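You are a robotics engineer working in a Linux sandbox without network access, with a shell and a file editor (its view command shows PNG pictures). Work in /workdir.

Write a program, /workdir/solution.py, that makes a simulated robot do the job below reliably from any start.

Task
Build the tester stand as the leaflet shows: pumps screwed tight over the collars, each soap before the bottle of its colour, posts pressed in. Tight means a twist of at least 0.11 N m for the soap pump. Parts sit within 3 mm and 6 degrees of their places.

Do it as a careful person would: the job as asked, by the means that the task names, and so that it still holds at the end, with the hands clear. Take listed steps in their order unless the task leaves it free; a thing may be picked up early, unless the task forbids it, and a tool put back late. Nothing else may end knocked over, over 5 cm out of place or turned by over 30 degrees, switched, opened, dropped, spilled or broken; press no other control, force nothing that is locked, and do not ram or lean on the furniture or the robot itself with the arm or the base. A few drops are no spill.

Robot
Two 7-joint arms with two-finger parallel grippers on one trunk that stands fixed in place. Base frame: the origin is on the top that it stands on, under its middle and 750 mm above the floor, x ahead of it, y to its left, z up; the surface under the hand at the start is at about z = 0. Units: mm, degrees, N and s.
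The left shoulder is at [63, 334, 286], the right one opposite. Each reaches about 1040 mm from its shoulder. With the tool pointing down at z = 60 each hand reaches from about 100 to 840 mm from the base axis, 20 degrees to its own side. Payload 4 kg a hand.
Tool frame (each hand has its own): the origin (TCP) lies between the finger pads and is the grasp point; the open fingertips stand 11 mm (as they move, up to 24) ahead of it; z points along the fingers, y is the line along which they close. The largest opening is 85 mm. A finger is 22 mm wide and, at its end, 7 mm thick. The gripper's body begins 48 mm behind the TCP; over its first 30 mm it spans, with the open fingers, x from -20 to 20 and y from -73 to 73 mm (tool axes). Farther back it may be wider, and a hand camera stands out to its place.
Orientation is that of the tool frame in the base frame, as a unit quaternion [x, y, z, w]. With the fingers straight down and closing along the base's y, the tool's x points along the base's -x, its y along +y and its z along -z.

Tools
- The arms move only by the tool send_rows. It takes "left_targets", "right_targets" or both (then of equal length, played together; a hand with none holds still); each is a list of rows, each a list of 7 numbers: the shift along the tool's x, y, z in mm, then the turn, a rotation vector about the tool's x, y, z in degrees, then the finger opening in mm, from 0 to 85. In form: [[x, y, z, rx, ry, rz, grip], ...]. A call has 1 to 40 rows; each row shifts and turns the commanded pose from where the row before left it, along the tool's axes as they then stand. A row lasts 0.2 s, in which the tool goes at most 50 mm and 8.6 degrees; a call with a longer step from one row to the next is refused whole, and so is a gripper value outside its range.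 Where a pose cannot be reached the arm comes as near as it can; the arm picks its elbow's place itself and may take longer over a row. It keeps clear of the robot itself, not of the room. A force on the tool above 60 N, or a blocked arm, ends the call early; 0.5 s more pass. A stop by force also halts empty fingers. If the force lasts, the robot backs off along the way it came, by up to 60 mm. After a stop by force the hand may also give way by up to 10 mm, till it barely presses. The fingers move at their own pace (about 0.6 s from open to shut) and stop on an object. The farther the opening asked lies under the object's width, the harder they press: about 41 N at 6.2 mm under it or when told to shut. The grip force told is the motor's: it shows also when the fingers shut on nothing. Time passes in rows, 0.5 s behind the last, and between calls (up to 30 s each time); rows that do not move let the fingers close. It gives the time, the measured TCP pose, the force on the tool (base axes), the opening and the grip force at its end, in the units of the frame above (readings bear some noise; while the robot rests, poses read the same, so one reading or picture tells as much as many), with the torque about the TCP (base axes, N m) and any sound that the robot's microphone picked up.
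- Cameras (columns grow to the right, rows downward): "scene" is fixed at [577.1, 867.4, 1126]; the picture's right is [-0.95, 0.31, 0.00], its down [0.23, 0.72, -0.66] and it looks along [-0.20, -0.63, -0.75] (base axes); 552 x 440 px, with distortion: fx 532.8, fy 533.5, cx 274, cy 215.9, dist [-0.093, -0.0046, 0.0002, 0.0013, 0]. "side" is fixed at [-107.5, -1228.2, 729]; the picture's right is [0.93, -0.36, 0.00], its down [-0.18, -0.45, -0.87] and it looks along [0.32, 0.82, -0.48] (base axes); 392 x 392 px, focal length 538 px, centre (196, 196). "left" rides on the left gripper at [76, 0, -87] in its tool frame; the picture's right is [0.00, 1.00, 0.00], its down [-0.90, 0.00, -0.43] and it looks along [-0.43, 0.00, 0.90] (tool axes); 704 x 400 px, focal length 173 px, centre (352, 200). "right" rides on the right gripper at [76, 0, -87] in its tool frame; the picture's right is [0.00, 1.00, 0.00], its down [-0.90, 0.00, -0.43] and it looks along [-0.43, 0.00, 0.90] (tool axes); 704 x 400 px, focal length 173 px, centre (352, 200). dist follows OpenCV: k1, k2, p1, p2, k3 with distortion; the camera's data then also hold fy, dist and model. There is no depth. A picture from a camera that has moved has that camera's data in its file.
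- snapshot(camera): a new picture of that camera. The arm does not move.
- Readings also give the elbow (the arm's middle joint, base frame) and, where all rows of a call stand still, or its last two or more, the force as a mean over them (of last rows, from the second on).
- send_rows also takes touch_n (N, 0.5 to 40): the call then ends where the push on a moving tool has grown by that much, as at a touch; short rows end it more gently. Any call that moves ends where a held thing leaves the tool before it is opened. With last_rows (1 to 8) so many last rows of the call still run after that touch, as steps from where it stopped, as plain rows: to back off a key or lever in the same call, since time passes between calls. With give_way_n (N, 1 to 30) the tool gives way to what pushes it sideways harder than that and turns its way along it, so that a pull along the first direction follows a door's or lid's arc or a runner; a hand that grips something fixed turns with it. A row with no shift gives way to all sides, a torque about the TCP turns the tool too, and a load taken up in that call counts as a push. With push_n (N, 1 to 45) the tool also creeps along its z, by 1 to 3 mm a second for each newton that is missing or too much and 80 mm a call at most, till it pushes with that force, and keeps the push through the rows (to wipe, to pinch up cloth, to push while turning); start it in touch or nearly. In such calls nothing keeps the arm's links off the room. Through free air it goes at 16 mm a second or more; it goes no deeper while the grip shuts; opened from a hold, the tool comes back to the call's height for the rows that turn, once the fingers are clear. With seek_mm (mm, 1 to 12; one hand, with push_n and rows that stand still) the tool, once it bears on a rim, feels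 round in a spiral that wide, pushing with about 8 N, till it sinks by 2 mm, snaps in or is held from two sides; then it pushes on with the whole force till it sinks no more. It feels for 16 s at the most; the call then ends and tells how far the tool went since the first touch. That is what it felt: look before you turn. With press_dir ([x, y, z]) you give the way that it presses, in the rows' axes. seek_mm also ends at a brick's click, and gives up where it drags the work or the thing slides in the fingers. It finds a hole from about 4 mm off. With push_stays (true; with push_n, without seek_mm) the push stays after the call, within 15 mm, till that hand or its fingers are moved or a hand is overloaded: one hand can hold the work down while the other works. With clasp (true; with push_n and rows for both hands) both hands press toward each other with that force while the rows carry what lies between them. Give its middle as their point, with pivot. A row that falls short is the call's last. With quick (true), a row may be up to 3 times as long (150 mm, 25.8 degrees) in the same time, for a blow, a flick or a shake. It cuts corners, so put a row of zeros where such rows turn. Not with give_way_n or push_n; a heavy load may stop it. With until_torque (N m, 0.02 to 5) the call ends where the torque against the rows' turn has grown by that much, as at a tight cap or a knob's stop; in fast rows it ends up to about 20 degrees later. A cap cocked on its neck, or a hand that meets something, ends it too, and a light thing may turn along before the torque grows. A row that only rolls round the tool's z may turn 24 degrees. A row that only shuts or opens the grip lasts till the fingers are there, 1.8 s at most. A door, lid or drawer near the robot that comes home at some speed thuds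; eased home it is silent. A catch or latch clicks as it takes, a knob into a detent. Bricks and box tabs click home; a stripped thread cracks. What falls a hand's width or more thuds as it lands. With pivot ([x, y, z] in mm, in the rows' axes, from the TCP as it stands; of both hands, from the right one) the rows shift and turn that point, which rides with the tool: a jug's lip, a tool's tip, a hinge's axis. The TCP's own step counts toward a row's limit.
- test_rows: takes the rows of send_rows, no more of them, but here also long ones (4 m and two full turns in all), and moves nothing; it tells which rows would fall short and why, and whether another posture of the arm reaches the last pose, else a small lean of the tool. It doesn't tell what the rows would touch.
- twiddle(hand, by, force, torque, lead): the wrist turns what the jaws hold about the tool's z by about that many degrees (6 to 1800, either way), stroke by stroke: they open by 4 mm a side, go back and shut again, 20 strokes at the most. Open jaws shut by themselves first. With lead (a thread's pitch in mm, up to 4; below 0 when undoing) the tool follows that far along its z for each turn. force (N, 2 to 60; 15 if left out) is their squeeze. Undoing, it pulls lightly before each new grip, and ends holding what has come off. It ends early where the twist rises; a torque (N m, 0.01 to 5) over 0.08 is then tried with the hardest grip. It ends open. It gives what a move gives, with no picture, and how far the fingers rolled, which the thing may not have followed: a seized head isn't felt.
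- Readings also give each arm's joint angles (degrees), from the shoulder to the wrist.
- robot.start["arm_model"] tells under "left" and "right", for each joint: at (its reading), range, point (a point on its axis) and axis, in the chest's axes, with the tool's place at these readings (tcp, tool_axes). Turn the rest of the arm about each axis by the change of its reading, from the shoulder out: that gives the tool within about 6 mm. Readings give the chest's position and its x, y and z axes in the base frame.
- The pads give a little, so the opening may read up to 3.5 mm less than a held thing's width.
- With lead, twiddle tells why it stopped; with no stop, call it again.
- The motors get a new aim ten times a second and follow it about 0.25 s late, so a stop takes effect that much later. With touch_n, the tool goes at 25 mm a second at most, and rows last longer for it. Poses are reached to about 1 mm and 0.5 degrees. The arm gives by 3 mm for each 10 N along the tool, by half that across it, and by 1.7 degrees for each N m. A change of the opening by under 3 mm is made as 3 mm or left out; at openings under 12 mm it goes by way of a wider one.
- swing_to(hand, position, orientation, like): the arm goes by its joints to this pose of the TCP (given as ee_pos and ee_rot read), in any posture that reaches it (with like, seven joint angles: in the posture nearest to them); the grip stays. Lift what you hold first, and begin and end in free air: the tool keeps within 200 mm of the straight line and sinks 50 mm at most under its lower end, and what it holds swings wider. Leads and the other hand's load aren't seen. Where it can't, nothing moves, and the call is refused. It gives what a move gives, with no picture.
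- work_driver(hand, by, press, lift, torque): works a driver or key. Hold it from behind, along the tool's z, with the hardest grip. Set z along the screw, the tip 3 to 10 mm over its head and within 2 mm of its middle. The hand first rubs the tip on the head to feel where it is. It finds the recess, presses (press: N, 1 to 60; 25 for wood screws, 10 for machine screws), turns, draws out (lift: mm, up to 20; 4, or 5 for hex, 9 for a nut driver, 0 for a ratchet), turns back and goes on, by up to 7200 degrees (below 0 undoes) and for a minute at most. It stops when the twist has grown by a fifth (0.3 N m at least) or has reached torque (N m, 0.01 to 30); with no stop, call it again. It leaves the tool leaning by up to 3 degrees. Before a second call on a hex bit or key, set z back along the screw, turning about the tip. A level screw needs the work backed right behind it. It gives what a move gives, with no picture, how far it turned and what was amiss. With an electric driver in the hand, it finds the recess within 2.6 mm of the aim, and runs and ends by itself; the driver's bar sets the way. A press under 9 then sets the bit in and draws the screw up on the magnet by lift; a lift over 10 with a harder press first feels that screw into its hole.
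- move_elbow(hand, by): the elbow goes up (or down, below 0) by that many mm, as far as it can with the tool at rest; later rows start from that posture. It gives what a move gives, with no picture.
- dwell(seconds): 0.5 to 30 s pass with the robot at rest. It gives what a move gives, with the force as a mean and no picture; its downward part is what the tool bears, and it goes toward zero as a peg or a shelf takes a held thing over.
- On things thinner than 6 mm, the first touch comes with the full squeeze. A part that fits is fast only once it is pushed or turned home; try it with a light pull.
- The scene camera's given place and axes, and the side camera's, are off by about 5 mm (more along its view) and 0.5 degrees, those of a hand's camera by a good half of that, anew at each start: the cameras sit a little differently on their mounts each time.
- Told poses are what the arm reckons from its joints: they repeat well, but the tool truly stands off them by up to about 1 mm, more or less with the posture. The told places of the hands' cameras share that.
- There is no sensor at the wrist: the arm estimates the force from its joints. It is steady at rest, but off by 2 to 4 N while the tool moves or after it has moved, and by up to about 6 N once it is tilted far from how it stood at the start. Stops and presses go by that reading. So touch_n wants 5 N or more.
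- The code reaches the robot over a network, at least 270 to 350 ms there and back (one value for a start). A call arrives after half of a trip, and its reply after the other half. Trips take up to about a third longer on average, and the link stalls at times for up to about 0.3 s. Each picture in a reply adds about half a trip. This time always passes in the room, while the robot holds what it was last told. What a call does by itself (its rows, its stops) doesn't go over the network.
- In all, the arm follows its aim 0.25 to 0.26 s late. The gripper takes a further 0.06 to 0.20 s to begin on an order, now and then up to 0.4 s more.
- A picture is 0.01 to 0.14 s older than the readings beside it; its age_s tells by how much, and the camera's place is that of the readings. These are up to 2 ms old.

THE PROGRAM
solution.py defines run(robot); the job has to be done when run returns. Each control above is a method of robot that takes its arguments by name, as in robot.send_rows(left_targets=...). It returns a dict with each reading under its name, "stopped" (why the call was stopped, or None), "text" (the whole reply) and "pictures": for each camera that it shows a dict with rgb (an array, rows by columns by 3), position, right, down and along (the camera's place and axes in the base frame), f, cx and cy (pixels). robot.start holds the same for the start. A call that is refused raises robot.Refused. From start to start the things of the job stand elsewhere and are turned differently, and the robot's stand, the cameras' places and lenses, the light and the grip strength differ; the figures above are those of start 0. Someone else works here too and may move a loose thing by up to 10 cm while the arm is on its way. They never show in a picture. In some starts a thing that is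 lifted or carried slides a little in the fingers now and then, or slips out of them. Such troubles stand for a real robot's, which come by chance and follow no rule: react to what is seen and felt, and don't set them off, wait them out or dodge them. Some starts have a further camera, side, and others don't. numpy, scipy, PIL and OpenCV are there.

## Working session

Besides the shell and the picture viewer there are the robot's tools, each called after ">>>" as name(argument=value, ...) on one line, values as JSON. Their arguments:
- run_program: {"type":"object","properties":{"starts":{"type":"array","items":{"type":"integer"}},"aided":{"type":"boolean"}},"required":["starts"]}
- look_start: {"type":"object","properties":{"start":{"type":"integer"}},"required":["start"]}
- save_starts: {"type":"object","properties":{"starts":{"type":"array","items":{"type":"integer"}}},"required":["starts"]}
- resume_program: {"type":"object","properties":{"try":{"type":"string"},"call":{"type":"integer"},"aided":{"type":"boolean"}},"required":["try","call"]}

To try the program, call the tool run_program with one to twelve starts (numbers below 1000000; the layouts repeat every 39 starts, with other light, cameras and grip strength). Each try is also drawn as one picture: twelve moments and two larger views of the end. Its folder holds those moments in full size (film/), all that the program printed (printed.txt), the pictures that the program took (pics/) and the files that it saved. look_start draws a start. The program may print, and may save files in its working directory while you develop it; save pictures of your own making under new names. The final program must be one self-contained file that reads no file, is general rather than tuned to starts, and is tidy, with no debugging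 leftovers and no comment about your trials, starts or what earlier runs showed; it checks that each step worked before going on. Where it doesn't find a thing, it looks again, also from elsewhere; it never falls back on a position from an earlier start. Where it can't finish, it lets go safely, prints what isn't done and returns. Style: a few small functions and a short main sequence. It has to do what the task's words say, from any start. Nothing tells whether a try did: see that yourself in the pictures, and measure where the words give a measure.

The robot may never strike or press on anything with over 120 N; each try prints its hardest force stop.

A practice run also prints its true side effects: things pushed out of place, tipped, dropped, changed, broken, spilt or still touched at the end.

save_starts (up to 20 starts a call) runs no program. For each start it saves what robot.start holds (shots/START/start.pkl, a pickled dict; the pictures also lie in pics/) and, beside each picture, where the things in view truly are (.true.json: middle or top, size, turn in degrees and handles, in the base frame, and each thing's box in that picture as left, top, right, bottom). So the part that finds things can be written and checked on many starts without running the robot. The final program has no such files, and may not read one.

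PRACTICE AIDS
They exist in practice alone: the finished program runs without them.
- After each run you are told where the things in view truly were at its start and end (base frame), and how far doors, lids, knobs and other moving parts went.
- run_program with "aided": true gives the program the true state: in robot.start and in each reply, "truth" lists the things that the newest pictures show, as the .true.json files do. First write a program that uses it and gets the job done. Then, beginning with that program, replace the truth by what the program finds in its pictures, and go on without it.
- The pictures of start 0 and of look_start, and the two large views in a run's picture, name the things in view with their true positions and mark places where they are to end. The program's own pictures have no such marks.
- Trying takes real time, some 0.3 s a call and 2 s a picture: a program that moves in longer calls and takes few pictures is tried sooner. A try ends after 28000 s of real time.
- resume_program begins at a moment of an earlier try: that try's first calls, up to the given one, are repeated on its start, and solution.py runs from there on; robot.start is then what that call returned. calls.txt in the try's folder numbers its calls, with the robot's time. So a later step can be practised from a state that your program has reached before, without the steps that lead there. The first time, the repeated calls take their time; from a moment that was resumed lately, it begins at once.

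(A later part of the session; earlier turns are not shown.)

```bash
cd /workdir; cat src/d_fit.py src/d_search.py src/e_arm.py
```

```text
# ---------------------------------------------------------------- fitting shapes to edges

def along_loop(view, T, loop):
    """Points every few pixels along a closed line, with its outward normals in the picture."""
    uv, depth = view.project(apply(T, loop))
    if depth.min() < 15:
        return np.zeros((0, 3)), np.zeros((0, 2))
    step = np.roll(uv, -1, 0) - uv
    length = norm(step, axis=1) + 1e-9
    turn = np.sign((uv[:, 0] * step[:, 1] - uv[:, 1] * step[:, 0]).sum())
    ends = np.cumsum(length)
    at = np.arange(0.7, ends[-1], np.clip(ends[-1] / 70, 2.0, 7.0))
    i = np.searchsorted(ends, at)
    rest = ((ends[i] - at) / length[i])[:, None]
    points = rest * loop[i] + (1 - rest) * np.roll(loop, -1, 0)[i]
    return points, turn * step[i, ::-1] * [1, -1] / length[i, None]


def outline(thing, view, cover):
    """The visible silhouette and rims: points in the thing's frame, normals, and which are rims."""
    shape = np.zeros(cover.shape, "u1")
    lines = []
    for solid in thing.solids:
        corners = apply(thing.T, solid.corners)
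        view.paint(shape, corners, 1)
        hull = cv2.convexHull(view.project(corners)[0].astype("f4"), returnPoints=False)[:, 0]
        lines.append((*along_loop(view, thing.T, solid.corners[hull]), False))
    eye = apply(inv(thing.T), view.T[:3, 3])
    lines += [(*along_loop(view, thing.T, rim), True) for rim in RIMS.get(thing.kind, []) if eye[2] > rim[0, 2] + 20]
    points = np.vstack([line[0] for line in lines] + [np.zeros((1, 3))])
    normals = np.vstack([line[1] for line in lines] + [np.zeros((1, 2))])
    rim = np.concatenate([np.full(len(line[0]), line[2]) for line in lines] + [[False]])
    world = apply(thing.T, points)
    uv = view.project(world)[0][None]
    keep = normals.any(1) & (rim | (read(shape, uv + 2 * normals)[0] == 0))
    keep &= read(cover, uv, cv2.INTER_NEAREST)[0] < world[:, 2] + 1
    return points[keep], normals[keep], rim[keep]


def find_edges(thing, view, cover, reach):
    """The outline's points and normals, and for each the pixel and strength of the edge next to it."""
    points, normals, rim = outline(thing, view, cover)
    if len(points) < 4:
        return points[:0], normals[:0], normals[:0], np.zeros(0)
    uv = view.project(apply(thing.T, points))[0]
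    s = np.arange(-reach - 3, reach + 3.1, 0.5)
    lines = uv[:, None] + s[:, None] * normals[:, None]
    side = (normals[:, ::-1] * [1, -1])[:, None]
    profile = sum(read(view.shade, lines + k * side) for k in (-0.8, 0, 0.8)) / 3
    slope = gaussian_filter1d(profile, 1.5, axis=1, order=1)
    own = read(view.likeness(thing.colour), lines)
    leaves = np.clip(np.roll(own, 4, 1) - np.roll(own, -4, 1), 0, 1)
    strength = norm(slope, axis=2)
    fitting = np.where(rim[:, None], slope.sum(2) > 0, leaves)
    peak = (strength >= np.roll(strength, 1, 1)) & (strength > np.roll(strength, -1, 1)) & (np.abs(s) <= reach)
    score = peak * np.sqrt(strength) * (0.05 + fitting) * np.exp(-0.5 * (s / reach) ** 2)
    row, best = np.arange(len(uv)), score.argmax(1).clip(1, len(s) - 2)
    a, b, c = (strength[row, best + k] for k in (-1, 0, 1))
    offset = s[best] + 0.25 * np.clip((c - a) / (2 * b - a - c + 1e-9), -1, 1)
    weight = np.minimum(b / 0.025, 1) * np.minimum(0.1 + 2 * fitting[row, best], 1) * (score[row, best] > 0)
    return points, normals, uv + offset[:, None] * normals, weight


def align(sights, place, sigma, reaches):
    """Finds the values x for place(x) at which the (thing, view, cover) sights show their edges best.

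    sigma tells how far each value may be off. Returns the share of the outline that was matched.
    """
    sigma = np.array(sigma, float)
    x = np.zeros(len(sigma))
    for reach in reaches:
        place(x * sigma)
        edges = [(t, v, *find_edges(t, v, cover, reach)) for t, v, cover in sights]
        weight = np.concatenate([e[5] for e in edges] + [[]])
        if len(weight) < 10:
            return 0.0

        def miss(y):
            place(y * sigma)
            return np.concatenate([((v.project(apply(t.T, points))[0] - found) * normals).sum(1)
                                   for t, v, points, normals, found, _ in edges])

        start = miss(x)
        J = np.array([(miss(x + 1e-3 * e) - start) / 1e-3 if wide else 0 * start
                      for e, wide in zip(np.eye(len(x)), sigma)]).T
        step, left = 0 * x, start
        for tolerance in np.geomspace(reach, max(reach / 5, 0.5), 6):
            w = weight / (1 + (left / tolerance) ** 2) ** 2
            step = -np.linalg.solve(J.T @ (J * w[:, None]) + np.eye(len(x)), J.T @ (w * start) + x)
            left = start + J @ step
        x = x + step
    place(x * sigma)
    return float(np.mean(weight * (np.abs(left) < 1.0)))


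def refine(thing, covers, sigma, reaches=(6, 4, 2, 2), frame=None):
    """Moves the thing onto its edges; sigma is for shifts and turns in the given frame."""
    frame = pose(thing.centre) if frame is None else frame
    local = inv(frame) @ thing.T

    def place(x):
        thing.T = frame @ twist(x) @ local

    return align([(thing, view, cover) for view, cover in covers.items()], place, sigma, reaches)


# ---------------------------------------------------------------- searching for things

RANDOM = np.random.default_rng(0)


def support(points, colour, covers):
    """For a 2-d array of points, the share of the views that show the colour there."""
    votes, total = 0.0, 0.03
    for view, cover in covers.items():
        uv, depth = view.project(points)
        weight = 9e4 / ((points - view.T[:3, 3]) ** 2).sum(-1)
        weight *= (depth > 20) & (read(cover, uv, cv2.INTER_NEAREST) < points[..., 2] + 1)
        votes, total = votes + weight * read(view.likeness(colour), uv), total + weight
    return votes / total


def contrast(thing, poses, covers):
    """For a stack of poses, how much more the thing's colour shows inside it than around it."""
    shares = support(apply(poses, np.vstack([thing.inner, thing.outer])), thing.colour, covers)
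    return shares[:, :len(thing.inner)].mean(1) - 0.8 * shares[:, len(thing.inner):].mean(1)


def peaks(thing, covers, area, height, count):
    """The places at this height in the area (a grid of 4 mm) where the thing's colour stands out most."""
    field = support(area + height * UP, thing.colour, covers).astype("f4")
    width = np.clip(np.ptp(thing.solids[0].corners, axis=0)[:2].mean() / 2, 12, 100) / 4
    blob = cv2.GaussianBlur(field, (0, 0), 0.6 * width) - 0.9 * cv2.GaussianBlur(field, (0, 0), 1.8 * width)
    top = (blob == cv2.dilate(blob, np.ones((9, 9)))) & (blob > max(0.03, 0.35 * blob.max()))
    return (area + height * UP)[top][np.argsort(-blob[top])[:count]]


def climb(thing, covers, rest, free):
    """Tries poses about a first guess, ever closer to the best ones.

    free tells how far they may differ in x, y, z, in the turn about the thing's own axis, in pitch and in yaw.
    """
    pivot = pose(apply(rest, thing.solids[0].centre), heading(rest[:3, 1]) - 90)
    x = RANDOM.uniform(-1, 1, (160, 6)) * free
    for share in np.geomspace(0.6, 0.05, 8):
        moves = twist(x * [0, 0, 0, 0, 0, 1]) @ twist(x * [1, 1, 1, 0, 1, 0])
        poses = pivot @ moves @ inv(pivot) @ rest @ twist(x[:, 3:4] * [0, 0, 0, 0, 0, 1])
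        score = contrast(thing, poses, covers)
        x = np.tile(x[np.argsort(-score)[:5]], (10, 1))
        x[5:] += RANDOM.normal(size=(45, 6)) * RANDOM.integers(2, size=(45, 6)) * np.minimum(free, 70) * share
    return poses[score.argmax()], score.max()


def nearest(covers, point, count=5):
    """Of the views that have the point in sight, the nearest ones."""
    def order(view):
        uv, depth = view.project(point[None, None])
        hidden = depth[0, 0] < 20 or read(covers[view], uv)[0, 0] > point[2] + 1
        return norm(view.T[:3, 3] - point) + 500 * hidden
    return {view: covers[view] for view in sorted(covers, key=order)[:count]}


RESTS = {  # how things may rest: the height of their origin, their pitch and roll, and how free height and pitch are
    "pump": [(14.4, 90, 0, 2, 8), (45, 60, 0, 25, 25), (86, 0, 0, 2, 8)],
    "post": [(4, 0, 0, 0, 0)], "sign": [(5, 0, 0, 0, 0)],
}
FALLEN = {  # how they may also rest after a fall
    "bottle": [(20, 90, 0, 4, 8)], "holder": [(20, 90, 0, 4, 8)], "soap": [(19.5, 90, 0, 2, 4)],
    "post": [(11, 90, 0, 4, 6), (8, 90, 90, 4, 6)], "collar": [(5, 0, 0, 5, 25)], "dish": [(6, 0, 0, 6, 25)],
}


def stands(T):
    """Whether a pose is upright on the table, or in a rack on it."""
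    return T[2, 2] > 0.9999 and T[2, 3] < 5.5


def guesses(thing, covers, area, count=8):
    """Rough poses for the thing in the area."""
    found, slack = [], min(4 + thing.radius ** 2 / 500, 45)
    rests = RESTS.get(thing.kind, [(0, 0, 0, 0, 0)]) + FALLEN.get(thing.kind, []) * (thing.last is not None)
    for height, pitch, roll, rise, lean in rests:
        rest = pose(height * UP, 0, pitch, roll)
        anchor = apply(rest, thing.solids[0].centre)
        for point in peaks(thing, covers, area, anchor[2], count):
            uneven = point[2] > anchor[2] + 1
            free = [slack, slack, rise + 8 * uneven, 180 * (thing.kind == "pump"), lean + 15 * uneven, 180]
            found.append(climb(thing, nearest(covers, point), shifted(rest, point - anchor), free))
    found.sort(key=lambda f: -f[1])
    return [T for T, score in found[:count] if score > 0.5 * found[0][1]]


def judge(thing, T, covers):
    """Fits the thing from a rough pose; gives the merit of the fit, from 0 to 1, and the pose."""
    thing = Thing(thing.kind, T, thing.colour)
    near, free = nearest(covers, thing.centre), not stands(T)
    match = refine(thing, near, [4, 4, 4 * free, 5 * free, 5 * free, 6], (8, 5, 3, 2, 2))
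    share = 0.45 if thing.kind == "post" and free else 1  # the rack leaves no more than this of a post in sight
    return share * match * max(contrast(thing, thing.T[None], near)[0], 0), thing.T


# ---------------------------------------------------------------- the arms

UPPER_ARM, FOREARM, HAND_LENGTH = 420.8, 314.3, 309.3
DOWN = np.diag([1.0, -1.0, -1.0, 1.0])
CAMERA = np.array([76.0, 0.0, -87.0])
LOWEST = np.array([-150, -120, -FAR, 18, -115, 5, -168])
HIGHEST = np.array([150, 120, FAR, 143, 115, 113, 168])


def tool(position, yaw, tilt=0.0):
    """The tool pointing down with its camera toward yaw; tilt leans its back end toward the camera's side."""
    return pose(position, yaw, tilt) @ DOWN


def line(A, B, step=45.0, turn=8.0):
    """Poses on the straight way from A to B, without A."""
    spin = Rotation.from_matrix(A[:3, :3].T @ B[:3, :3]).as_rotvec(degrees=True)
    shift = B[:3, 3] - A[:3, 3]
    n = int(max(norm(shift) / step, norm(spin) / turn)) + 1
    return [shifted(A @ twist(np.r_[0, 0, 0, spin * k / n]), shift * k / n) for k in range(1, n + 1)]


class Arm:
    """An arm with its tool's pose T; what it holds has the pose hold in the tool frame."""

    def __init__(self, robot, hand):
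        self.robot, self.hand, self.side = robot, hand, 1 if hand == "left" else -1
        self.shoulder = np.array([*robot.start["arm_model"][hand]["point"][0][:2], robot.start["chest position"][2]])
        self.column = Thing("column", pose(self.shoulder * [1, 1, 0]))
        self.opening, self.held, self.hold, self.rest, self.mishaps = 85.0, None, None, None, []
        self.lens, self.white = np.eye(4), table_colour(robot.start["pictures"][hand]["rgb"])
        self.heard = ""
        self.note(robot.start)

    def note(self, reading):
        self.reading = reading
        self.heard += str(reading.get("heard", ""))
        self.T = pose(self.told("ee_pos"))
        self.T[:3, :3] = Rotation.from_quat(self.told("ee_rot")).as_matrix()
        if self.held:
            self.held.T = self.T @ self.hold

    def told(self, name):
        return np.array(self.reading[f"{self.hand}_{name}"])

    def call(self, control, **arguments):
        try:
            self.note(getattr(self.robot, control)(**arguments))
        except self.robot.Refused as refusal:
            raise Trouble(f"the {self.hand} arm refused a move: {refusal}") from None
        return self.reading["stopped"]

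    def look(self):
        picture = self.robot.snapshot(camera=self.hand)["pictures"][self.hand]
        view = View(picture, table_colour(picture["rgb"], self.white))
        view.arm, view.tool, view.T = self, self.T, view.told @ self.lens
        view.mask_hand(round(float(self.told("width"))))
        return view

    def posture(self, T):
        """For poses of the tool, with the elbow up: the joint angles, the elbow and the wrist."""
        wrist = T[..., :3, 3] - HAND_LENGTH * T[..., :3, 2]
        d = wrist - self.shoulder
        span, turn = norm(d, axis=-1), np.arctan2(d[..., 1], d[..., 0])
        bend = np.arccos(np.clip((span ** 2 - UPPER_ARM ** 2 - FOREARM ** 2) / (2 * UPPER_ARM * FOREARM), -1, 1))
        lean = np.arccos(d[..., 2] / span) - np.arctan2(FOREARM * np.sin(bend), UPPER_ARM + FOREARM * np.cos(bend))
        elbow = self.shoulder + UPPER_ARM * np.stack(
            [np.sin(lean) * np.cos(turn), np.sin(lean) * np.sin(turn), np.cos(lean)], -1)
        forearm = Rotation.from_euler("ZY", np.stack([turn, lean + bend], -1)).as_matrix()
        R = np.swapaxes(forearm, -1, -2) @ T[..., :3, :3]
        swivel, nod = np.arctan2(R[..., 1, 2], R[..., 0, 2]), np.arccos(np.clip(R[..., 2, 2], -1, 1))
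        spin = np.arctan2(R[..., 0, 1] - R[..., 1, 0], -R[..., 0, 0] - R[..., 1, 1])
        joints = [-self.side * turn, lean, 0 * turn, bend, self.side * swivel, nod, self.side * (spin - swivel)]
        return np.degrees(np.stack(joints, -1)), elbow, wrist

    def ease(self, T):
        """How many degrees the joints stay off their limits; below 0 the pose is out of reach."""
        q = self.posture(T)[0]
        return np.minimum(HIGHEST - q, q - LOWEST).min(-1)

    def headroom(self, T, rise):
        """As much of this rise from the pose as the tool can make."""
        return next((z for z in np.arange(rise, 0, -5) if self.ease(shifted(T, z * UP)) > -2), 0)

    def follow(self, path, **options):
        """Sends the tool along the poses; tells why it was stopped, if it was."""
        poses = [self.T] + [T for A, B in zip([self.T, *path], path) for T in line(A, B, 49, 8.4)]
        steps = inv(poses[:-1]) @ poses[1:]
        turns = Rotation.from_matrix(steps[:, :3, :3]).as_rotvec(degrees=True)
        rows = np.c_[steps[:, :3, 3], turns, np.full(len(steps), self.opening)].tolist()
        for first in range(0, len(rows), 40):
            stopped = self.call("send_rows", **{self.hand + "_targets": rows[first:first + 40]}, **options)
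            if self.held and self.told("width") < self.width - 2.5:
                lost, self.held = self.held, None
                lost.last, lost.T = lost.centre, None
                raise Trouble(f"the {lost} slipped out of the fingers")
            if stopped:
                return stopped
        return None

    def move(self, T, step=45.0, **options):
        return self.follow(line(self.T, T, step), **options)

    def off(self, T):
        return norm(self.T[:3, 3] - T[:3, 3])

    def grip(self, opening):
        self.opening, self.held = min(opening, 85.0), None
        self.follow([self.T])
        self.width = float(self.told("width"))

    def swing(self, T):
        self.call("swing_to", hand=self.hand, position=T[:3, 3].tolist(), like=self.posture(T)[0].tolist(),
                  orientation=Rotation.from_matrix(T[:3, :3]).as_quat().tolist())

    def raise_elbow(self):
        sag = self.posture(self.T)[1][2] - self.told("elbow")[2]
        if sag > 35:
            self.call("move_elbow", hand=self.hand, by=float(sag))

    def polar(self, T):
        """The wrist's bearing and distance from the shoulder, the tool's height, its lean and its spin."""
        d = T[:3, 3] - HAND_LENGTH * T[:3, 2] - self.shoulder
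        R = pose(yaw=-heading(d)) @ T @ DOWN
        lean = Rotation.from_matrix((R @ pose(yaw=-spin_of(R)))[:3, :3]).as_rotvec(degrees=True)
        return np.array([heading(d), norm(d[:2]), T[2, 3], lean[0], lean[1], spin_of(R)])

    def from_polar(self, values):
        """The pose, or the stack of poses, for such values."""
        bearing, distance, height, lean_x, lean_y, spin = np.array(values, float).T[..., None]
        turn = np.array([0, 0, 0, 0, 0, 1])
        T = twist(bearing * turn) @ twist(np.concatenate([distance, 0 * spin, height, lean_x, lean_y, 0 * spin], -1))
        T = T @ twist(spin * turn) @ DOWN
        return shifted(T, (self.shoulder + HAND_LENGTH * T[..., :3, 2]) * [1, 1, 0])

    def arc(self, a, b):
        """Poses from the polar values a to b, some 10 mm apart."""
        d = b - a
        length = norm([np.radians(d[0]) * max(a[1], b[1]), d[1], d[2]]) + np.radians(norm(d[3:5])) * HAND_LENGTH
        n = max(length / 10.5, (abs(d[0] + d[5]) + norm(d[3:5])) / 2, abs(d[0]) / 2)
        return self.from_polar(np.linspace(a, b, int(n) + 2))
```

```bash
cd /workdir; cat src/f_plan.py; cat dev/dbg.py dev/cap.py dev/ed.py dev/res.py dev/x3.py
```

```text
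# ---------------------------------------------------------------- keeping clear

class Relief:
    """On a grid over the table, the tops of the things that stand there and the undersides of those that overhang."""
    CELL, CORNER, SIZE = 1.5, np.array([-450, -1150]), np.array([950, 1500])

    def __init__(self, things):
        self.tall = [thing for thing in things if thing.centre[2] > 120 and thing.radius > 150]
        self.maps = {0: np.full((*self.SIZE, 2), [0, -FAR], "f4")}
        for thing in things:
            for solid in thing.solids:
                self.add(thing.T, solid)

    def cells(self, points):
        return np.clip(((points[..., :2] - self.CORNER) / self.CELL + 0.5).astype(int), 0, self.SIZE - 1)

    def add(self, T, solid):
        cells = self.cells(apply(T, solid.corners))
        window = tuple(slice(low, high + 1) for low, high in zip(cells.min(0), cells.max(0)))
        places = np.dstack(np.mgrid[window]) * self.CELL + self.CORNER - T[:2, 3]
        normals = solid.planes[:, :3] @ T[:3, :3].T + 1e-7
        z = T[2, 3] - (places @ normals[:, :2].T + solid.planes[:, 3]) / normals[:, 2]
        top, bottom = z[..., normals[:, 2] > 0].min(-1), z[..., normals[:, 2] < 0].max(-1)
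        layers = np.where(np.dstack([bottom < 220, bottom >= 220]), np.dstack([top, -bottom]), -FAR)
        self.maps[0][window] = np.maximum(self.maps[0][window], np.where((top > bottom)[..., None], layers, -FAR))

    def gaps(self, points, margins, headroom=0):
        """For each margin, how far each set of points stays above all that is within this margin beside them."""
        cells, z, gaps = self.cells(points) @ [self.SIZE[1], 1], points[..., 2], []
        for margin in margins:
            if margin not in self.maps:
                disc = cv2.getStructuringElement(cv2.MORPH_ELLIPSE, (2 * round(margin / self.CELL) + 1,) * 2)
                self.maps[margin] = cv2.dilate(self.maps[0], disc)
            layers = self.maps[margin].reshape(-1, 2).take(cells, axis=0)
            gaps.append(np.where(z + headroom > -layers[..., 1], -FAR, z - layers[..., 0]).min(-1, initial=FAR))
        return np.array(gaps)

    def elbow_room(self, arm, poses):
        """For a stack of tool poses, how far the arm's links stay from the tall things."""
        _, elbow, wrist = arm.posture(poses)
        links = np.vstack([np.linspace(elbow, wrist, 6), np.linspace(arm.shoulder, elbow, 4)[1:3]])
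        return np.min([thing.distance(links).min(0) for thing in self.tall if thing is not arm.column], axis=0) - 50


def strain(arm, relief, poses, skin):
    """How awkward each tool pose is; infinite where it is out of reach or the hand would meet something."""
    flat = poses.reshape(-1, 4, 4)
    ease = np.minimum(arm.ease(flat), arm.ease(shifted(flat, 70 * UP)))
    lean = 180 - lean_of(flat)
    cost = 2 * ramp(ease, 25, 0) ** 2 + (lean / 45) ** 2 + (arm.posture(flat)[0][:, 6] / 300) ** 2
    cost += 3 * ramp(-arm.side * flat[:, 1, 3], 200, 500) * ramp(flat[:, 0, 3], 450, 200)  # by the other arm's foot
    cost[(ease < 0) | (lean > 92)] = np.inf
    for T in arm.mishaps:
        cost += 1.5 * (norm((flat - T)[:, :2, 3], axis=1) < 40) * (norm((flat - T)[:, :3, :3], axis=(1, 2)) < 0.6)
    within = np.flatnonzero(cost < np.inf)
    for part in np.array_split(within, len(within) // 300 + 1) if len(within) else []:
        near = relief.gaps(apply(flat[part], skin), (1.5, 4.5, 9), 130) < 0.5
        room = relief.elbow_room(arm, flat[part])
        cost[part] += np.where(near[0] | (room < 0), np.inf, 1.5 * near[1] + 0.5 * near[2] + ramp(room, 40, 0))
    return cost.reshape(poses.shape[:-2])


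def route(arm, relief, start, goal, skin, floor, least_ease=-4):
    """Poses from above the start to above the goal, as low as is safe; None where there is no way."""
    a, b = arm.polar(start), arm.polar(goal)
    skin = skin[relief.gaps(apply(start, skin)[:, None], [1.5])[0] > -280]  # what is by a tall thing has to leave it
    for radius in (None, 420, 230):
        stops = [a] + [np.array([p[0], radius, p[2], 0, 0, p[5]]) for p in (a, b) if radius] + [b]
        path = np.vstack([arm.arc(p, q) for p, q in zip(stops, stops[1:])])
        steps = np.abs(np.subtract.outer(*[np.arange(len(path))] * 2))
        for gap in relief.gaps(apply(path, skin), (15, 4.5, 1.5)):
            need = np.maximum(path[:, 2, 3] + np.maximum(25 - gap, 0), floor)
            raised = path.copy()
            raised[:, 2, 3] = (need - 5 * np.maximum(steps - 4, 0)).max(1)
            cramped = (arm.ease(raised) < least_ease) | (relief.elbow_room(arm, raised) < -5)
            cramped[1:] |= np.abs(np.diff(arm.posture(raised)[0], axis=0)).max(1) > 20
            cramped |= relief.gaps(apply(raised, skin), [1.5])[0] < 0
            if not cramped[min(np.argmin(cramped), 8):].any():  # a cramped start may be left
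                return [raised[0], *raised[:-1:4], raised[-1]]
    return None


# ---------------------------------------------------------------- choosing grasps

# The height of the pinch, how far the tips reach past it, the width there, its price, the turn round the thing's
# axis, and the turn round the tool's own.
Grip = namedtuple("Grip", "height depth width price yaw spin", defaults=(0, 0, 0))
GRIPS = {
    "bottle": [Grip(56, 8, 40), Grip(84, 8, 21.6, 2.5), Grip(15, 4, 40, 5)]
    + [Grip(84, 3, 21.6, 5, yaw) for yaw in (-30, -18, 18, 30)],
    "collar": [Grip(5, 3.5, 38), Grip(7, 3.5, 38, 0.7), Grip(8.5, 3.5, 38, 2)],
    "pump": [Grip(11, 6.5, 28.7), Grip(11, 3.5, 28.7, 1.5), Grip(-13, 5, 11.2, 2), Grip(-35, 4, 4.6, 3),
             Grip(-48, 3, 4.6, 3.3), Grip(-64, 4, 4.6, 3.5), Grip(-62, 1.5, 4.6, 4.5),
             Grip(8, -7.5, 17, 3, spin=90), Grip(8, -7.5, 17, 3, spin=-90)],
    "dish": [Grip(10, 5, 55), Grip(14, 4.5, 55, 0.1), Grip(16.5, 4.5, 55, 1)],
    "soap": [Grip(10, 5.5, 39), Grip(18.5, 4.5, 39, 0.1), Grip(20.5, 4.5, 39, 1.5)],
    "holder": [Grip(45, 9, 40)],
    "post": [Grip(125, 10, 16), Grip(120, 2, 16, 3), Grip(120, -1.5, 22, 3, yaw=90)],
    "sign": [Grip(52, 10, 3)],
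}
PERIODS = {"bottle": 90, "post": 180, "sign": 180}  # after how many degrees a thing looks the same; the rest is round
TILTS = np.unique(np.outer([-1, 1], [0, 5, 10, 20, 30, 37, 45, 55, 70, 90, 105, 120]))
ROLLS = (0, -12, 12, -24, 24, -36, 36, -48, 48, -60, 60)
Plan = namedtuple("Plan", "cost arm pick put goal width")
NO_PLAN = Plan(np.inf, *[None] * 5)


def grasps(kind, grip):
    """The tool's poses on a thing, one for each tilt; flat things are held with the pads' lower corner."""
    slides = np.clip(TILTS / 5, -5, 5) * (kind in ("collar", "dish", "soap"))
    return np.array([tool(grip.height * UP, grip.yaw, tilt)
                     @ pose([-slide, 0, grip.depth - fingertip(grip.width)], grip.spin)
                     for tilt, slide in zip(TILTS, slides)])


def turned(kind, T, rolls=(0,)):
    """The poses that are as good as T; of a lying thing, those with its y axis level or, if it is round, so rolled."""
    period = PERIODS.get(kind, 15)
    if lean_of(T) < 25:
        turns = np.arange(0, 360, period)
    elif kind in PERIODS:
        turns = period * round(heading(T[2]) / period) + np.array([0, 180])
    else:
        turns = heading(T[2]) + np.add.outer([0, 180], rolls).ravel()
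    return T @ twist(turns[:, None] * [0, 0, 0, 0, 0, 1])


def openings(kind, width):
    """How far the fingers open to take a thing and to let it go."""
    return width + 10, 54 if kind == "pump" and width > 20 else width + 7


def holds(arm, relief, thing, poses, letting_go, wanted=True):
    """For each of the thing's poses and each grasp that is wanted: the cost of the tool's best turn, and its pose."""
    grips, actual = GRIPS[thing.kind], poses[0] is thing.T
    turns = [turned(thing.kind, T, ROLLS if actual else (0,)) for T in poses]
    turns = np.array([np.resize(stack, (max(map(len, turns)), 4, 4)) for stack in turns])
    costs = np.full((len(poses), len(grips), len(TILTS)), np.inf)
    tools = np.zeros(costs.shape + (4, 4))
    own = Relief([thing]) if actual else None
    wanted = np.broadcast_to(wanted, (1, costs[0].size)).reshape(costs[0].shape)
    for i, grip in enumerate(grips):
        tilts = wanted[i] & (TILTS == 90 if grip.spin else True)
        if not tilts.any():
            continue
        opening = openings(thing.kind, grip.width)[letting_go]
        options = turns[:, None] @ grasps(thing.kind, grip)[tilts, None]
        cost = strain(arm, relief, options, hand_skin(opening, grip.width)) + grip.price / 2
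        if actual:
            within = cost < np.inf
            gaps = own.gaps(apply(options[within], hand_skin(opening, opening)), [0])[0]
            cost[within] += np.where(gaps < 0, np.inf, 0)
            cost += 0.1 * norm(options[..., :3, :3] - arm.T[:3, :3], axis=(-2, -1)) + 2 * np.abs(options[..., 2, 1])
        if letting_go and thing.kind == "pump" and lean_of(poses[0]) < 25:  # the camera is to see tube and bottle
            cost += (1.5 * (TILTS < 0) + (TILTS > 60))[tilts, None]
        costs[:, i, tilts] = cost.min(-1)
        tools[:, i, tilts] = np.take_along_axis(options, cost.argmin(-1)[..., None, None, None], 2)[:, :, 0]
    return costs.reshape(len(poses), -1), tools.reshape(len(poses), -1, 4, 4)


def best_plan(world, thing, goals, onward=0.0, ignored=()):
    """The easiest way to carry the thing to one of the goals; onward is what each of them costs later."""
    best = NO_PLAN
    for arm in sorted(world.arms, key=lambda arm: arm is not world.active):
        relief = world.relief(arm, [thing, *ignored])
        pick_cost, picks = holds(arm, relief, thing, [thing.T], False)
        wanted = pick_cost < min(best.cost, pick_cost.min() + 2 if len(goals) > 1 else np.inf)
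        put_cost, puts = holds(arm, relief, thing, goals, True, wanted)
        cost = pick_cost + put_cost + np.reshape(onward, (-1, 1)) + 0.4 * (arm is not world.active)
        for grasp in np.argsort(cost.min(0))[:8]:
            pick, width = picks[0, grasp], GRIPS[thing.kind][grasp // len(TILTS)].width
            skin = hand_skin(width + 10, width)
            if cost[:, grasp].min() < best.cost and route(arm, relief, arm.T, pick, skin, 0):
                for goal in np.argsort(cost[:, grasp])[:3]:
                    if cost[goal, grasp] < best.cost and route(arm, relief, pick, puts[goal, grasp], skin, 0):
                        best = Plan(cost[goal, grasp], arm, pick, puts[goal, grasp], goals[goal], width)
    return best


def free_poses(world, thing):
    """Poses in which the thing can be left on free spots of the table."""
    if thing.kind == "sign":
        return likely_poses(world, thing, {})
    spots = apply(world.table, np.mgrid[-700:-200:35.0, 90:1120:35.0, 0:1.0].reshape(3, -1).T)
    spots = spots[spots[:, 0] > 80]  # both arms get to what is ahead of the mast
    room = np.min([other.distance(spots + z * UP) for other in world.known([thing]) for z in (8, 60)], axis=0)
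    rests = RESTS.get(thing.kind, []) + FALLEN.get(thing.kind, [])
    lying = [rest for rest in rests if rest[1] == 90 and (thing.kind == "pump" or lean_of(thing.T) > 25)]
    room -= thing.radius if lying else 28
    liking = np.minimum(room, 70) - norm(spots - world.base.centre, axis=1) / 20
    chosen = []
    for i in np.argsort(-liking):
        if room[i] > 15 and len(chosen) < 10 and all(norm(spots[i] - spot) > 100 for spot in chosen):
            chosen.append(spots[i])
    poses = [pose(spot + height * UP, yaw, pitch, roll) @ pose(-thing.middle * UP)
             for height, pitch, roll, *_ in lying for spot in chosen for yaw in range(0, 360, 45)]
    if thing.kind == "pump":
        return poses
    return poses + [pose(spot, yaw) for spot in chosen for yaw in range(0, PERIODS.get(thing.kind, 1), 30)]


def relay_plan(world, thing, goal, ignored=()):
    """The easiest way to set the thing down where it can be taken better."""
    poses, onward = free_poses(world, thing), []
    if not poses or thing.kind == "sign":
        return NO_PLAN
    for arm in world.arms:
        relief = world.relief(arm, [thing])
        put_cost = holds(arm, relief, thing, [goal], True)[0]
        wanted = put_cost < put_cost.min() + 1.2
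        onward.append((holds(arm, relief, thing, poses, False, wanted)[0] + put_cost).min(1))
    return best_plan(world, thing, poses, np.minimum(np.min(onward, axis=0), 15) + 2, ignored)


np.set_printoptions(precision=1, suppress=True, linewidth=200)
import time as _time, pickle as _pickle
LOG = open("log.txt", "w")
def brief(x):
    if isinstance(x, np.ndarray) and x.shape == (4, 4):
        return f"[{x[0,3]:.1f} {x[1,3]:.1f} {x[2,3]:.1f} yaw {spin_of(x) if x[2,2]>0.5 else heading(x[:,0] if x[2,2]<-.5 else x[:,2]):.1f} lean {min(lean_of(x),180-lean_of(x)) if abs(x[2,2])>.5 else lean_of(x):.1f}]"
    if isinstance(x, (float, np.floating)):
        return f"{x:.2f}"
    return x
CLOCK = {"t": 0, "n": 0, "pics": 0}
TRUTH, CAP = {}, [1e9]
def true_error(thing):
    names = {"base": "stand base", "dish": "dish", "bottle": "bottle", "collar": "collar", "soap": "round", "holder": "holder", "sign": "sign", "pump": "pump"}
    near = [t for t in TRUTH.get("now") or [] if names.get(thing.kind, "?") in t["name"]]
    if not near or thing.T is None:
        return ""
    centre = apply(thing.T, thing.middle * UP)
    t = min(near, key=lambda t: norm(centre - t["centre"]))
    return f"ERR {centre - t['centre']} tilt {t.get('tilt')}" if thing.kind != "pump" or norm(centre - t["centre"]) < 25 else ""
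def note(*a):
    err = true_error(a[1]) if a[0] in ("plan", "sits", "hold") else true_error(WORLD[0].base) if a[0] == "track" else ""
    print(f"#{CLOCK['n']} t{CLOCK['t']:.0f} c{_time.process_time():.0f}", *map(brief, a[:3]), err, *map(brief, a[3:]), flush=True, file=LOG)
def state():
    w = WORLD[0]
    return dict(n=CLOCK["n"], table=w.table, active=w.active and w.active.hand, truth=TRUTH.get("now"),
                things=[(t.kind, t.T, t.colour, t.placed) for t in w.things],
                arms=[dict(T=a.T, lens=a.lens, rest=a.rest, white=a.white, opening=a.opening, width=float(a.told("width")), hold=a.hold, held=w.things.index(a.held) if a.held else None) for a in w.arms])
_call, _look = Arm.call, Arm.look
class TimeUp(BaseException):
    pass
def _logged(self, control, **k):
    if CLOCK["t"] > CAP[0]:
        raise TimeUp
    try:
        return _call(self, control, **k)
    finally:
        r = self.reading
        CLOCK["n"] += 1; CLOCK["t"] = r["time_s"]
        extra = [l for l in r["text"].splitlines() if not l.startswith(("left_", "right_", "time_s", "chest", "left j", "right j", "truth"))]
        opts = {a: b for a, b in k.items() if "targets" not in a and a not in ("hand", "like", "position", "orientation", "press_dir")}
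        q = self.told('joint angles')
        print(f"  {CLOCK['n']} t{CLOCK['t']:.0f} {self.hand[0]} {control[:5]} {opts or ''} {brief(self.T)} w{self.told('width')} F{self.told('wrist_force')} q3 {q[2]:.0f} q7 {q[6]:.0f}", " | ".join(extra)[:300], flush=True, file=LOG)
def _looked(self):
    view = _look(self)
    CLOCK["n"] += 1; CLOCK["pics"] += 1
    print(f"  {CLOCK['n']} {self.hand[0]} look", file=LOG, flush=True)
    with open("trace.pkl", "ab") as f:
        _pickle.dump(dict(state(), hand=self.hand), f)
    return view
Arm.call, Arm.look = _logged, _looked
WORLD = []
_init = World.__init__
class Spy:
    def __init__(self, robot):
        self._robot = robot
    def __getattr__(self, name):
        return getattr(self._robot, name)
    def snapshot(self, **k):
        r = self._robot.snapshot(**k)
        t = r.get("truth")
        TRUTH["now"] = t.get("things") if isinstance(t, dict) else t
        return r
def _winit(self, robot):
    WORLD[:] = [self]; _init(self, Spy(robot))
World.__init__ = _winit
_build, _run = build, run
def build(world, steps):
    _pickle.dump(state(), open("world.pkl", "wb"))
    _build(world, steps)
def run(robot):
    try:
        _run(robot)
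    except TimeUp:
        print("time up")
    print(CLOCK, round(_time.process_time()))
CAP[0] = 3600
def sub(f,a,b):
    f='/workdir/src/'+f; s=open(f).read(); assert s.count(a)==1,(f,a,s.count(a)); open(f,'w').write(s.replace(a,b))
def cut(f,a,b,new):
    f='/workdir/src/'+f; s=open(f).read(); assert s.count(a)==1,(f,a,s.count(a)); i=s.index(a); j=s.index(b,i) if b else len(s); open(f,'w').write(s[:i]+new+s[j:])
# res.py run n experiment.py : builds solution.py that resumes with the world as it was at look n
exec(open('/workdir/dev/lib.py').read())
import base64,subprocess
run,n=sys.argv[1].replace('s','_start'),int(sys.argv[2])
st=[s for s in trace(run) if s['n']<=n][-1]; w=world_of(run,st); print('state of',st['n'])
st['shoulders']=[a.shoulder for a in w.arms]; st['truth']=None
open('/workdir/dev/_res.py','w').write(f'''
import base64 as _b
ST=_pickle.loads(_b.b64decode({base64.b64encode(pickle.dumps(st))!r}))
def resumed(robot):
    w=object.__new__(World); WORLD[:]=[w]; w.table=ST['table']; w.wall=Thing('wall',w.table); w.arms=[]
    for hand,d,s in zip(HANDS,ST['arms'],ST['shoulders']):
        a=object.__new__(Arm); a.robot,a.hand,a.side,a.shoulder=Spy(robot),hand,1 if hand=='left' else -1,s
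        a.column=Thing('column',pose(s*[1,1,0])); a.opening,a.held,a.hold,a.rest,a.mishaps=d['opening'],None,d['hold'],d['rest'],[]
        a.lens,a.white,a.heard,a.width=d['lens'],d['white'],'',d['width']; a.note(robot.start); w.arms.append(a)
    w.things=[Thing(k,None,c) for k,c in STOCK]+[w.wall,Thing('mast',np.eye(4))]+[a.column for a in w.arms]; w.base=w.things[0]
    for t,(k,T,c,p) in zip(w.things,ST['things']): t.T,t.placed=T,p
    for a,d in zip(w.arms,ST['arms']): a.held=w.things[d['held']] if d['held'] is not None else None
    w.active=next((a for a in w.arms if a.hand==ST['active']),None); CLOCK['n']={n}
    steps=leaflet_steps(w.base)
    for step in steps:
        for t in w.things:
            if t.placed and step.takes(t) and norm((t.T-step.goal())[:2,3])<10: step.thing,step.done=t,True
    return w,steps
''')
subprocess.run(['./build.sh','dev/dbg.py','dev/_res.py']+sys.argv[3:],cwd='/workdir')
def run(robot):
    w,steps=resumed(robot); arm=w.active; step=steps[6]; pump=arm.held
    T=aim(arm,step.goal(),arm.T); descend(arm,shifted(T,-4*UP),3,6); release(arm)
    pump.T=step.goal(); pump.placed=True; step.thing=pump
    sight_pump(w,step)
    V={'A':[(0,6),(0,6),(2,6),(4,6),(6,6),(8,6)],
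       'B':[(0,8),(0,10),(0,10),(2,10),(4,10),(6,10),(8,10)],
       'C':[(0,6),(1,8),(2,10),(3,12),(4,14),(6,16),(8,18)],
       'D':[(0,8),(0,10),(0,10),(8,10),(8,10)],
       'old':[(3,0),(4,8),(5,16),(7,25)]}
    for rep in range(3):
      for name,turns in V.items():
        a,T,by=stroke_plan(w,pump,40); reach_cap(w,a,T); a.grip(0); before=pump.T
        a.follow([shifted(T,z*UP)@pose(yaw=-t) for z,t in turns]+[shifted(T,8*UP)@pose(yaw=-t) for t in np.linspace(turns[-1][1],by,5)])
        descend(a,shifted(T@pose(yaw=-by),-9*UP),2,6); z=a.T[2,3]-T[2,3]; press(a,8,seek_mm=3); z2=a.T[2,3]-T[2,3]
        pump.T=pump.T@pose(yaw=by); a.opening=44.; release(a,50); B=w.base.T
        sight_pump(w,step)
        print(name,a.hand[0],'by',by,'lag',round(by-spin_of(inv(before)@pump.T),1),'z',round(z,1),round(z2,1),'base',(w.base.T-B)[:2,3])
```

```bash
cd /workdir; cp -r src src_032; cat dev/lib.py dev/c2.py dev/end.py dev/s1.py; cat dev/fake.py
```

```text
import sys,pickle,time,os; sys.path.insert(0,'/workdir/dev')
from common import *
for f in sorted(glob.glob('/workdir/src/*.py')): exec(compile(open(f).read(),f,'exec'))
np.set_printoptions(precision=1,suppress=True,linewidth=170)
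exec(open('/workdir/dev/dbg.py').read().split('def brief')[1].split('CLOCK')[0].join(['def brief','']))
def note(*a): print('  .',*map(brief,a))
class Stub:
    def __init__(s,start): s.start=pickle.load(open(f'/workdir/shots/{start%39}/start.pkl','rb'))
def trace(run):
    out=[]
    with open(f'/workdir/runs/{run}/trace.pkl','rb') as f:
        while True:
            try: out.append(dict(pickle.load(f),k=len(out)))
            except EOFError: return out
def world_of(run,st=None,robot=None):
    st=st or pickle.load(open(f'/workdir/runs/{run}/world.pkl','rb'))
    w=World(robot or Stub(int(run.split('start')[1]))); w.table=st['table']
    kinds={x[0] for x in st['things']}; ths=[t for t in w.things if t.kind in kinds]
    for t,(k,T,c,p) in zip(ths,st['things']): t.T,t.placed=T,p
    for a,d in zip(w.arms,st['arms']):
        a.lens,a.rest,a.white=d['lens'],d['rest'],d['white']
        if robot is None: a.T,a.opening,a.hold=d['T'],d['opening'],d['hold']; a.held=ths[d['held']] if d['held'] is not None else None
    if robot is None: w.active=next((a for a in w.arms if a.hand==st['active']),None)
    return w
def view_of(run,st,w):
    i=HANDS.index(st['hand']); c=load(run,sorted((os.path.basename(f)[:-4] for f in glob.glob(f'/workdir/runs/{run}/pics/*.png') if '/000_' not in f),key=lambda n:int(n.split('_')[0]))[st['k']])[0]; a=w.arms[i]
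    v=View(c,table_colour(c['rgb'],a.white)); v.arm,v.tool,v.T,v.name=a,st['arms'][i]['T'],v.told@a.lens,str(st['n']); v.mask_hand(round(st['arms'][i]['width']))
    return v
def at(run,n):
    st=next(s for s in trace(run) if s['n']>=n); w=world_of(run,st); return w,view_of(run,st,w)
def wire(v,bodies,S=3,crop=420,centre=None,gamma=.7):
    im=cv2.resize(v.rgb,None,fx=S,fy=S,interpolation=cv2.INTER_CUBIC); im=(255*(im/255.)**gamma).astype('u1')
    for P in bodies:
        uv,d=v.project(P)
        if d.min()<10: continue
        cv2.polylines(im,[cv2.convexHull(np.int32((uv+.5)*S*8-4))],True,(255,0,255),1,shift=3)
    c=v.project(np.array(centre,float))[0]*S; h=crop//2; x,y=int(np.clip(c[0],h,im.shape[1]-h)),int(np.clip(c[1],h,im.shape[0]-h)); im=im[y-h:y+h,x-h:x+h].copy()
    cv2.putText(im,getattr(v,'name',''),(2,12),0,.45,(255,0,0),1); return im
def bodies(ts): return [apply(u.T,s.corners) for u in ts if u.T is not None for s in u.solids]
exec(open('/workdir/dev/lib.py').read())
import re
run=sys.argv[1].replace('s','_start'); last=int(sys.argv[2])
tr=trace(run); w0=world_of(run)
tn=[int(l.split()[0][1:]) for l in open(f'/workdir/runs/{run}/log.txt') if ' track ' in l]
def get(st):
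    w=world_of(run,st); v=view_of(run,st,w); v.hand=st['hand']; v.cov=v.cover(w.known([w.base])); v.w=st['arms'][HANDS.index(v.hand)]['width']; return v
first=next(i for i,s in enumerate(tr) if s['things'][0][1] is not None)
sv=[get(s) for s in tr[:first]]; tv=[get(s) for s in tr if s['n'] in tn and s['n']<=last]
truth=np.array(tr[-1]['truth'][0]['centre'][:2])
def errs(lens):
    out={'left':[], 'right':[]}
    for v in tv:
        v.T=v.told@lens[HANDS.index(v.hand)]; b=Thing('base',w0.base.T.copy())
        m=refine(b,{v:v.cov},[4,4,0,0,0,1],(8,5,3,2,2)); out[v.hand].append([m,*(b.T[:2,3]-truth)])
    for i,h in enumerate(HANDS):
        a=np.array(out[h]).reshape(-1,3); print('  ',h,len(a),np.array2string(a.mean(0),precision=2),np.array2string(a.std(0),precision=2),np.array2string(Rotation.from_matrix(lens[i][:3,:3]).as_rotvec(degrees=True),precision=2),lens[i][:3,3])
def cal(pv,bv):
    b=Thing('base',w0.base.T.copy()); B=b.T; lens=[None,None]
    sights=[(Thing("pads", v.tool), v, v.rim - FAR * (v.rim == 0)) for v in pv]+[(b,v,v.cov) for v in bv if norm(v.T[:3,3]-B[:3,3])<620]
    def place(x):
        lens[:]=[twist(o) for o in x[:12].reshape(2,6)]
        for v in pv+bv: v.T=v.told@lens[HANDS.index(v.hand)]
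        b.T=B@pose([x[12],x[13],0],x[14])
    print('match',align(sights,place,[4,4,6,.35,.35,.35]*2+[5,5,2],(14,10,6,4,3,2,2)), b.T[:2,3]-truth); return lens
print('as run'); errs([a.lens for a in w0.arms])
print('survey'); errs(cal(sv,sv))
high=[v for v in tv if v.T[2,3]>250 and v.w>80]
print('high',len(high),[int(heading(v.tool[:,0])) for v in high]); errs(cal(sv+high,sv+high))
print('all'); errs(cal(sv+high,sv+tv))
import pickle, sys, numpy as np
def last(run):
    f=open(f'/workdir/runs/{run}/trace.pkl','rb'); L=[]
    try:
        while True: L.append(pickle.load(f))
    except EOFError: pass
    return L[-1]['truth']
lanes=(-106,-34,38)
PL={'bottle':[(x,19) for x in lanes],'collar':[(x,19) for x in lanes],'dish':[(x,-62.6) for x in lanes],'round':[(x,-62.6) for x in lanes],'holder':[(112,19)],'sign':[(0,79)]}
allo={k:[] for k in PL}
for run in sys.argv[1:]:
    T=last(run); b=T[0]; a=np.radians(b['yaw']); R=np.array([[np.cos(a),np.sin(a)],[-np.sin(a),np.cos(a)]])
    out={k:[] for k in PL}
    for t in T[1:]:
        k=next((k for k in PL if k in t['name']),None)
        if k is None: continue
        p=R@(np.array(t['centre'][:2])-b['centre'][:2]); d=min((p-q for q in PL[k]),key=np.linalg.norm)
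        out[k].append(d)
        if np.linalg.norm(d)<10: allo[k].append(d)
    print(run, ' '.join(f"{k[:3]} "+','.join(f"{np.linalg.norm(d):.1f}" for d in out[k]) for k in PL))
for k in PL: print(k, np.mean(allo[k],0).round(2), np.std(allo[k],0).round(2))
exec(open('/workdir/dev/lib.py').read())
import re
note=lambda *a:0
E={'soap':[], 'sign':[]}
for run in sys.argv[1:]:
    L=open(f'/workdir/runs/{run}/log.txt').read().splitlines(); TR=trace(run); tr={s['n']:s for s in TR}
    for l in L:
        m=re.match(r'#(\d+) .* sits (\w+ soap|sign) ',l)
        if not m: continue
        n=int(m.group(1)); st=tr[n]; w=world_of(run,st); kind=m.group(2).split()[-1]
        sts=TR[st['k']-2:st['k']+1] if kind=='sign' else [st]; views=[view_of(run,s,w) for s in sts]
        th=next(t for t in w.things if repr(t)==m.group(2)); 
        track(w,views,[min((t for t in w.things if t.kind=='dish'),key=lambda t:norm(t.centre-th.centre))] if kind=='soap' else [])
        place=np.array([0,79,136.]) if kind=='sign' else np.array([(-106,-34,38)[SCENTS.index(th.colour)],-62.6,17])
        goal=w.base.T@pose(place); th.T=goal
        mm=refine(th,w.covers(views,th),[3,3,0,0,0,1],(6,4,2,2)); seen=(inv(goal)@th.T)[:2,3]
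        bb=[t for t in st['truth'] if 'base' in t['name']]; tt=[t for t in st['truth'] if ('round' if kind=='soap' else 'sign') in t['name'] and norm(np.array(t['centre'])-th.centre)<9]
        if not bb or not tt: continue
        yaw=spin_of(w.base.T); yaw=np.clip(yaw,*(yaw+wrap(bb[0]['yaw']-yaw)+np.array([-.5,.5])))
        true=(pose(yaw=-yaw)[:2,:2]@(np.array(tt[0]['centre'][:2])-bb[0]['centre'][:2]))-place[:2]
        E[kind].append([*seen,*true,mm])
        if norm(true)>2.2 or norm(seen-true)>1.5: print(run[9:],n,kind,'seen',seen,'true',true,'m %.2f'%mm)
for k,a in E.items():
    a=np.array(a); print(k,len(a),'true sd',a[:,2:4].std(0).round(2).tolist(),'err mean',(a[:,:2]-a[:,2:4]).mean(0).round(2).tolist(),'sd',(a[:,:2]-a[:,2:4]).std(0).round(2).tolist())
# kinematic dry run of the job on a surveyed world: no pictures, no contact
exec(open('/workdir/dev/lib.py').read())
class Refused(Exception): pass
class Fake(Stub):
    Refused=Refused
    def __init__(s,n):
        super().__init__(n); s.T={}; s.w={h:85. for h in HANDS}; s.t=0; s.turned=0; s.calls=0
    def reply(s,**k):
        r=dict(stopped=None,time_s=s.t); s.calls+=1
        for a in s.world.arms:
            h=a.hand; T=s.T[h]; r[h+'_ee_pos']=T[:3,3]; r[h+'_ee_rot']=Rotation.from_matrix(T[:3,:3]).as_quat(); r[h+'_width']=s.w[h]; r[h+'_wrist_force']=[0,0,50]; r[h+'_elbow']=a.posture(T)[1]
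        r.update(k); return r
    def send_rows(s,left_targets=None,right_targets=None,touch_n=None,**k):
        h='left' if left_targets else 'right'; arm=s.world.arms[HANDS.index(h)]
        for row in left_targets or right_targets:
            assert norm(row[:3])<=50 and norm(row[3:6])<=8.6 and 0<=row[6]<=85,row
            s.T[h]=s.T[h]@twist(row[:6]); s.t+=max(.2,norm(row[:3])/25 if touch_n else 0)
            if arm.ease(s.T[h])<-5: print('   out of reach',arm.posture(s.T[h])[0])
        s.w[h]=row[6] or s.grip; s.t+=.9
        return s.reply()
    def move_elbow(s,**k): return s.reply()
    def twiddle(s,hand,by,**k):
        by=min(by,727-s.turned); s.turned+=by; s.T[hand]=s.T[hand]@pose(yaw=by); s.w[hand]=44.; s.t+=6; done=s.turned>=727
        if done: s.turned=0
        return s.reply(**{'fingers rolled':by,'stopped':'the twist at the wrist rose to the torque asked for' if done else None})
V=namedtuple('V','arm tool')
Arm.look=lambda a:V(a,a.T)
World.covers=lambda *a:{}
def find(world,thing,views,area): return thing.T is not None
def judge(thing,T,covers): return 1,T
def track(*a): return True
def check_hold(*a): pass
def search(*a): pass
def sits(world,thing,step,views): thing.T=step.goal(); return True
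def sight_pump(world,step):
    robot.grip=28.7; arm,T=vantage(world,step.thing.centre,270); look_from(world,arm,T,T[2,3])
_hover=hover
def hover(*a):
    plan=_hover(*a); robot.grip=plan.width; return plan
VERB=os.environ.get('V')
def note(*a):
    if a[0] in('TROUBLE','STEP') and (VERB or a[0]=='TROUBLE' or min(a[3])>3) or VERB and a[0] in VERB.split(','): print('  .',*map(brief,a))
_route=route
def route(arm,relief,start,goal,skin,floor,*e):
    r=_route(arm,relief,start,goal,skin,floor,*e)
    if r is None:
        print('   no route',arm.hand,brief(start),brief(goal),arm.posture(start)[0],arm.posture(goal)[0])
        pickle.dump((arm.hand,[(t.kind,t.T,t.colour,t.placed) for t in robot.world.things],start,goal,skin,floor),open('/workdir/dev/noroute.pkl','wb'))
        if os.environ.get('STOP'): sys.exit()
    return r
def dry(run):
    global robot
    robot=Fake(int(run.split('start')[1])); w=world_of(run,robot=robot); robot.world=w; w.active=w.arms[0]
    for a in w.arms: robot.T[a.hand]=a.T=a.rest
    steps=leaflet_steps(w.base); t=time.process_time(); build(w,steps)
    print(run,'not done',[s for s in steps if not s.done],'cpu',round(time.process_time()-t),'robot',round(robot.t),'calls',robot.calls,flush=True)
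if __name__=='__main__':
    for run in sys.argv[1:]: dry(run)
```

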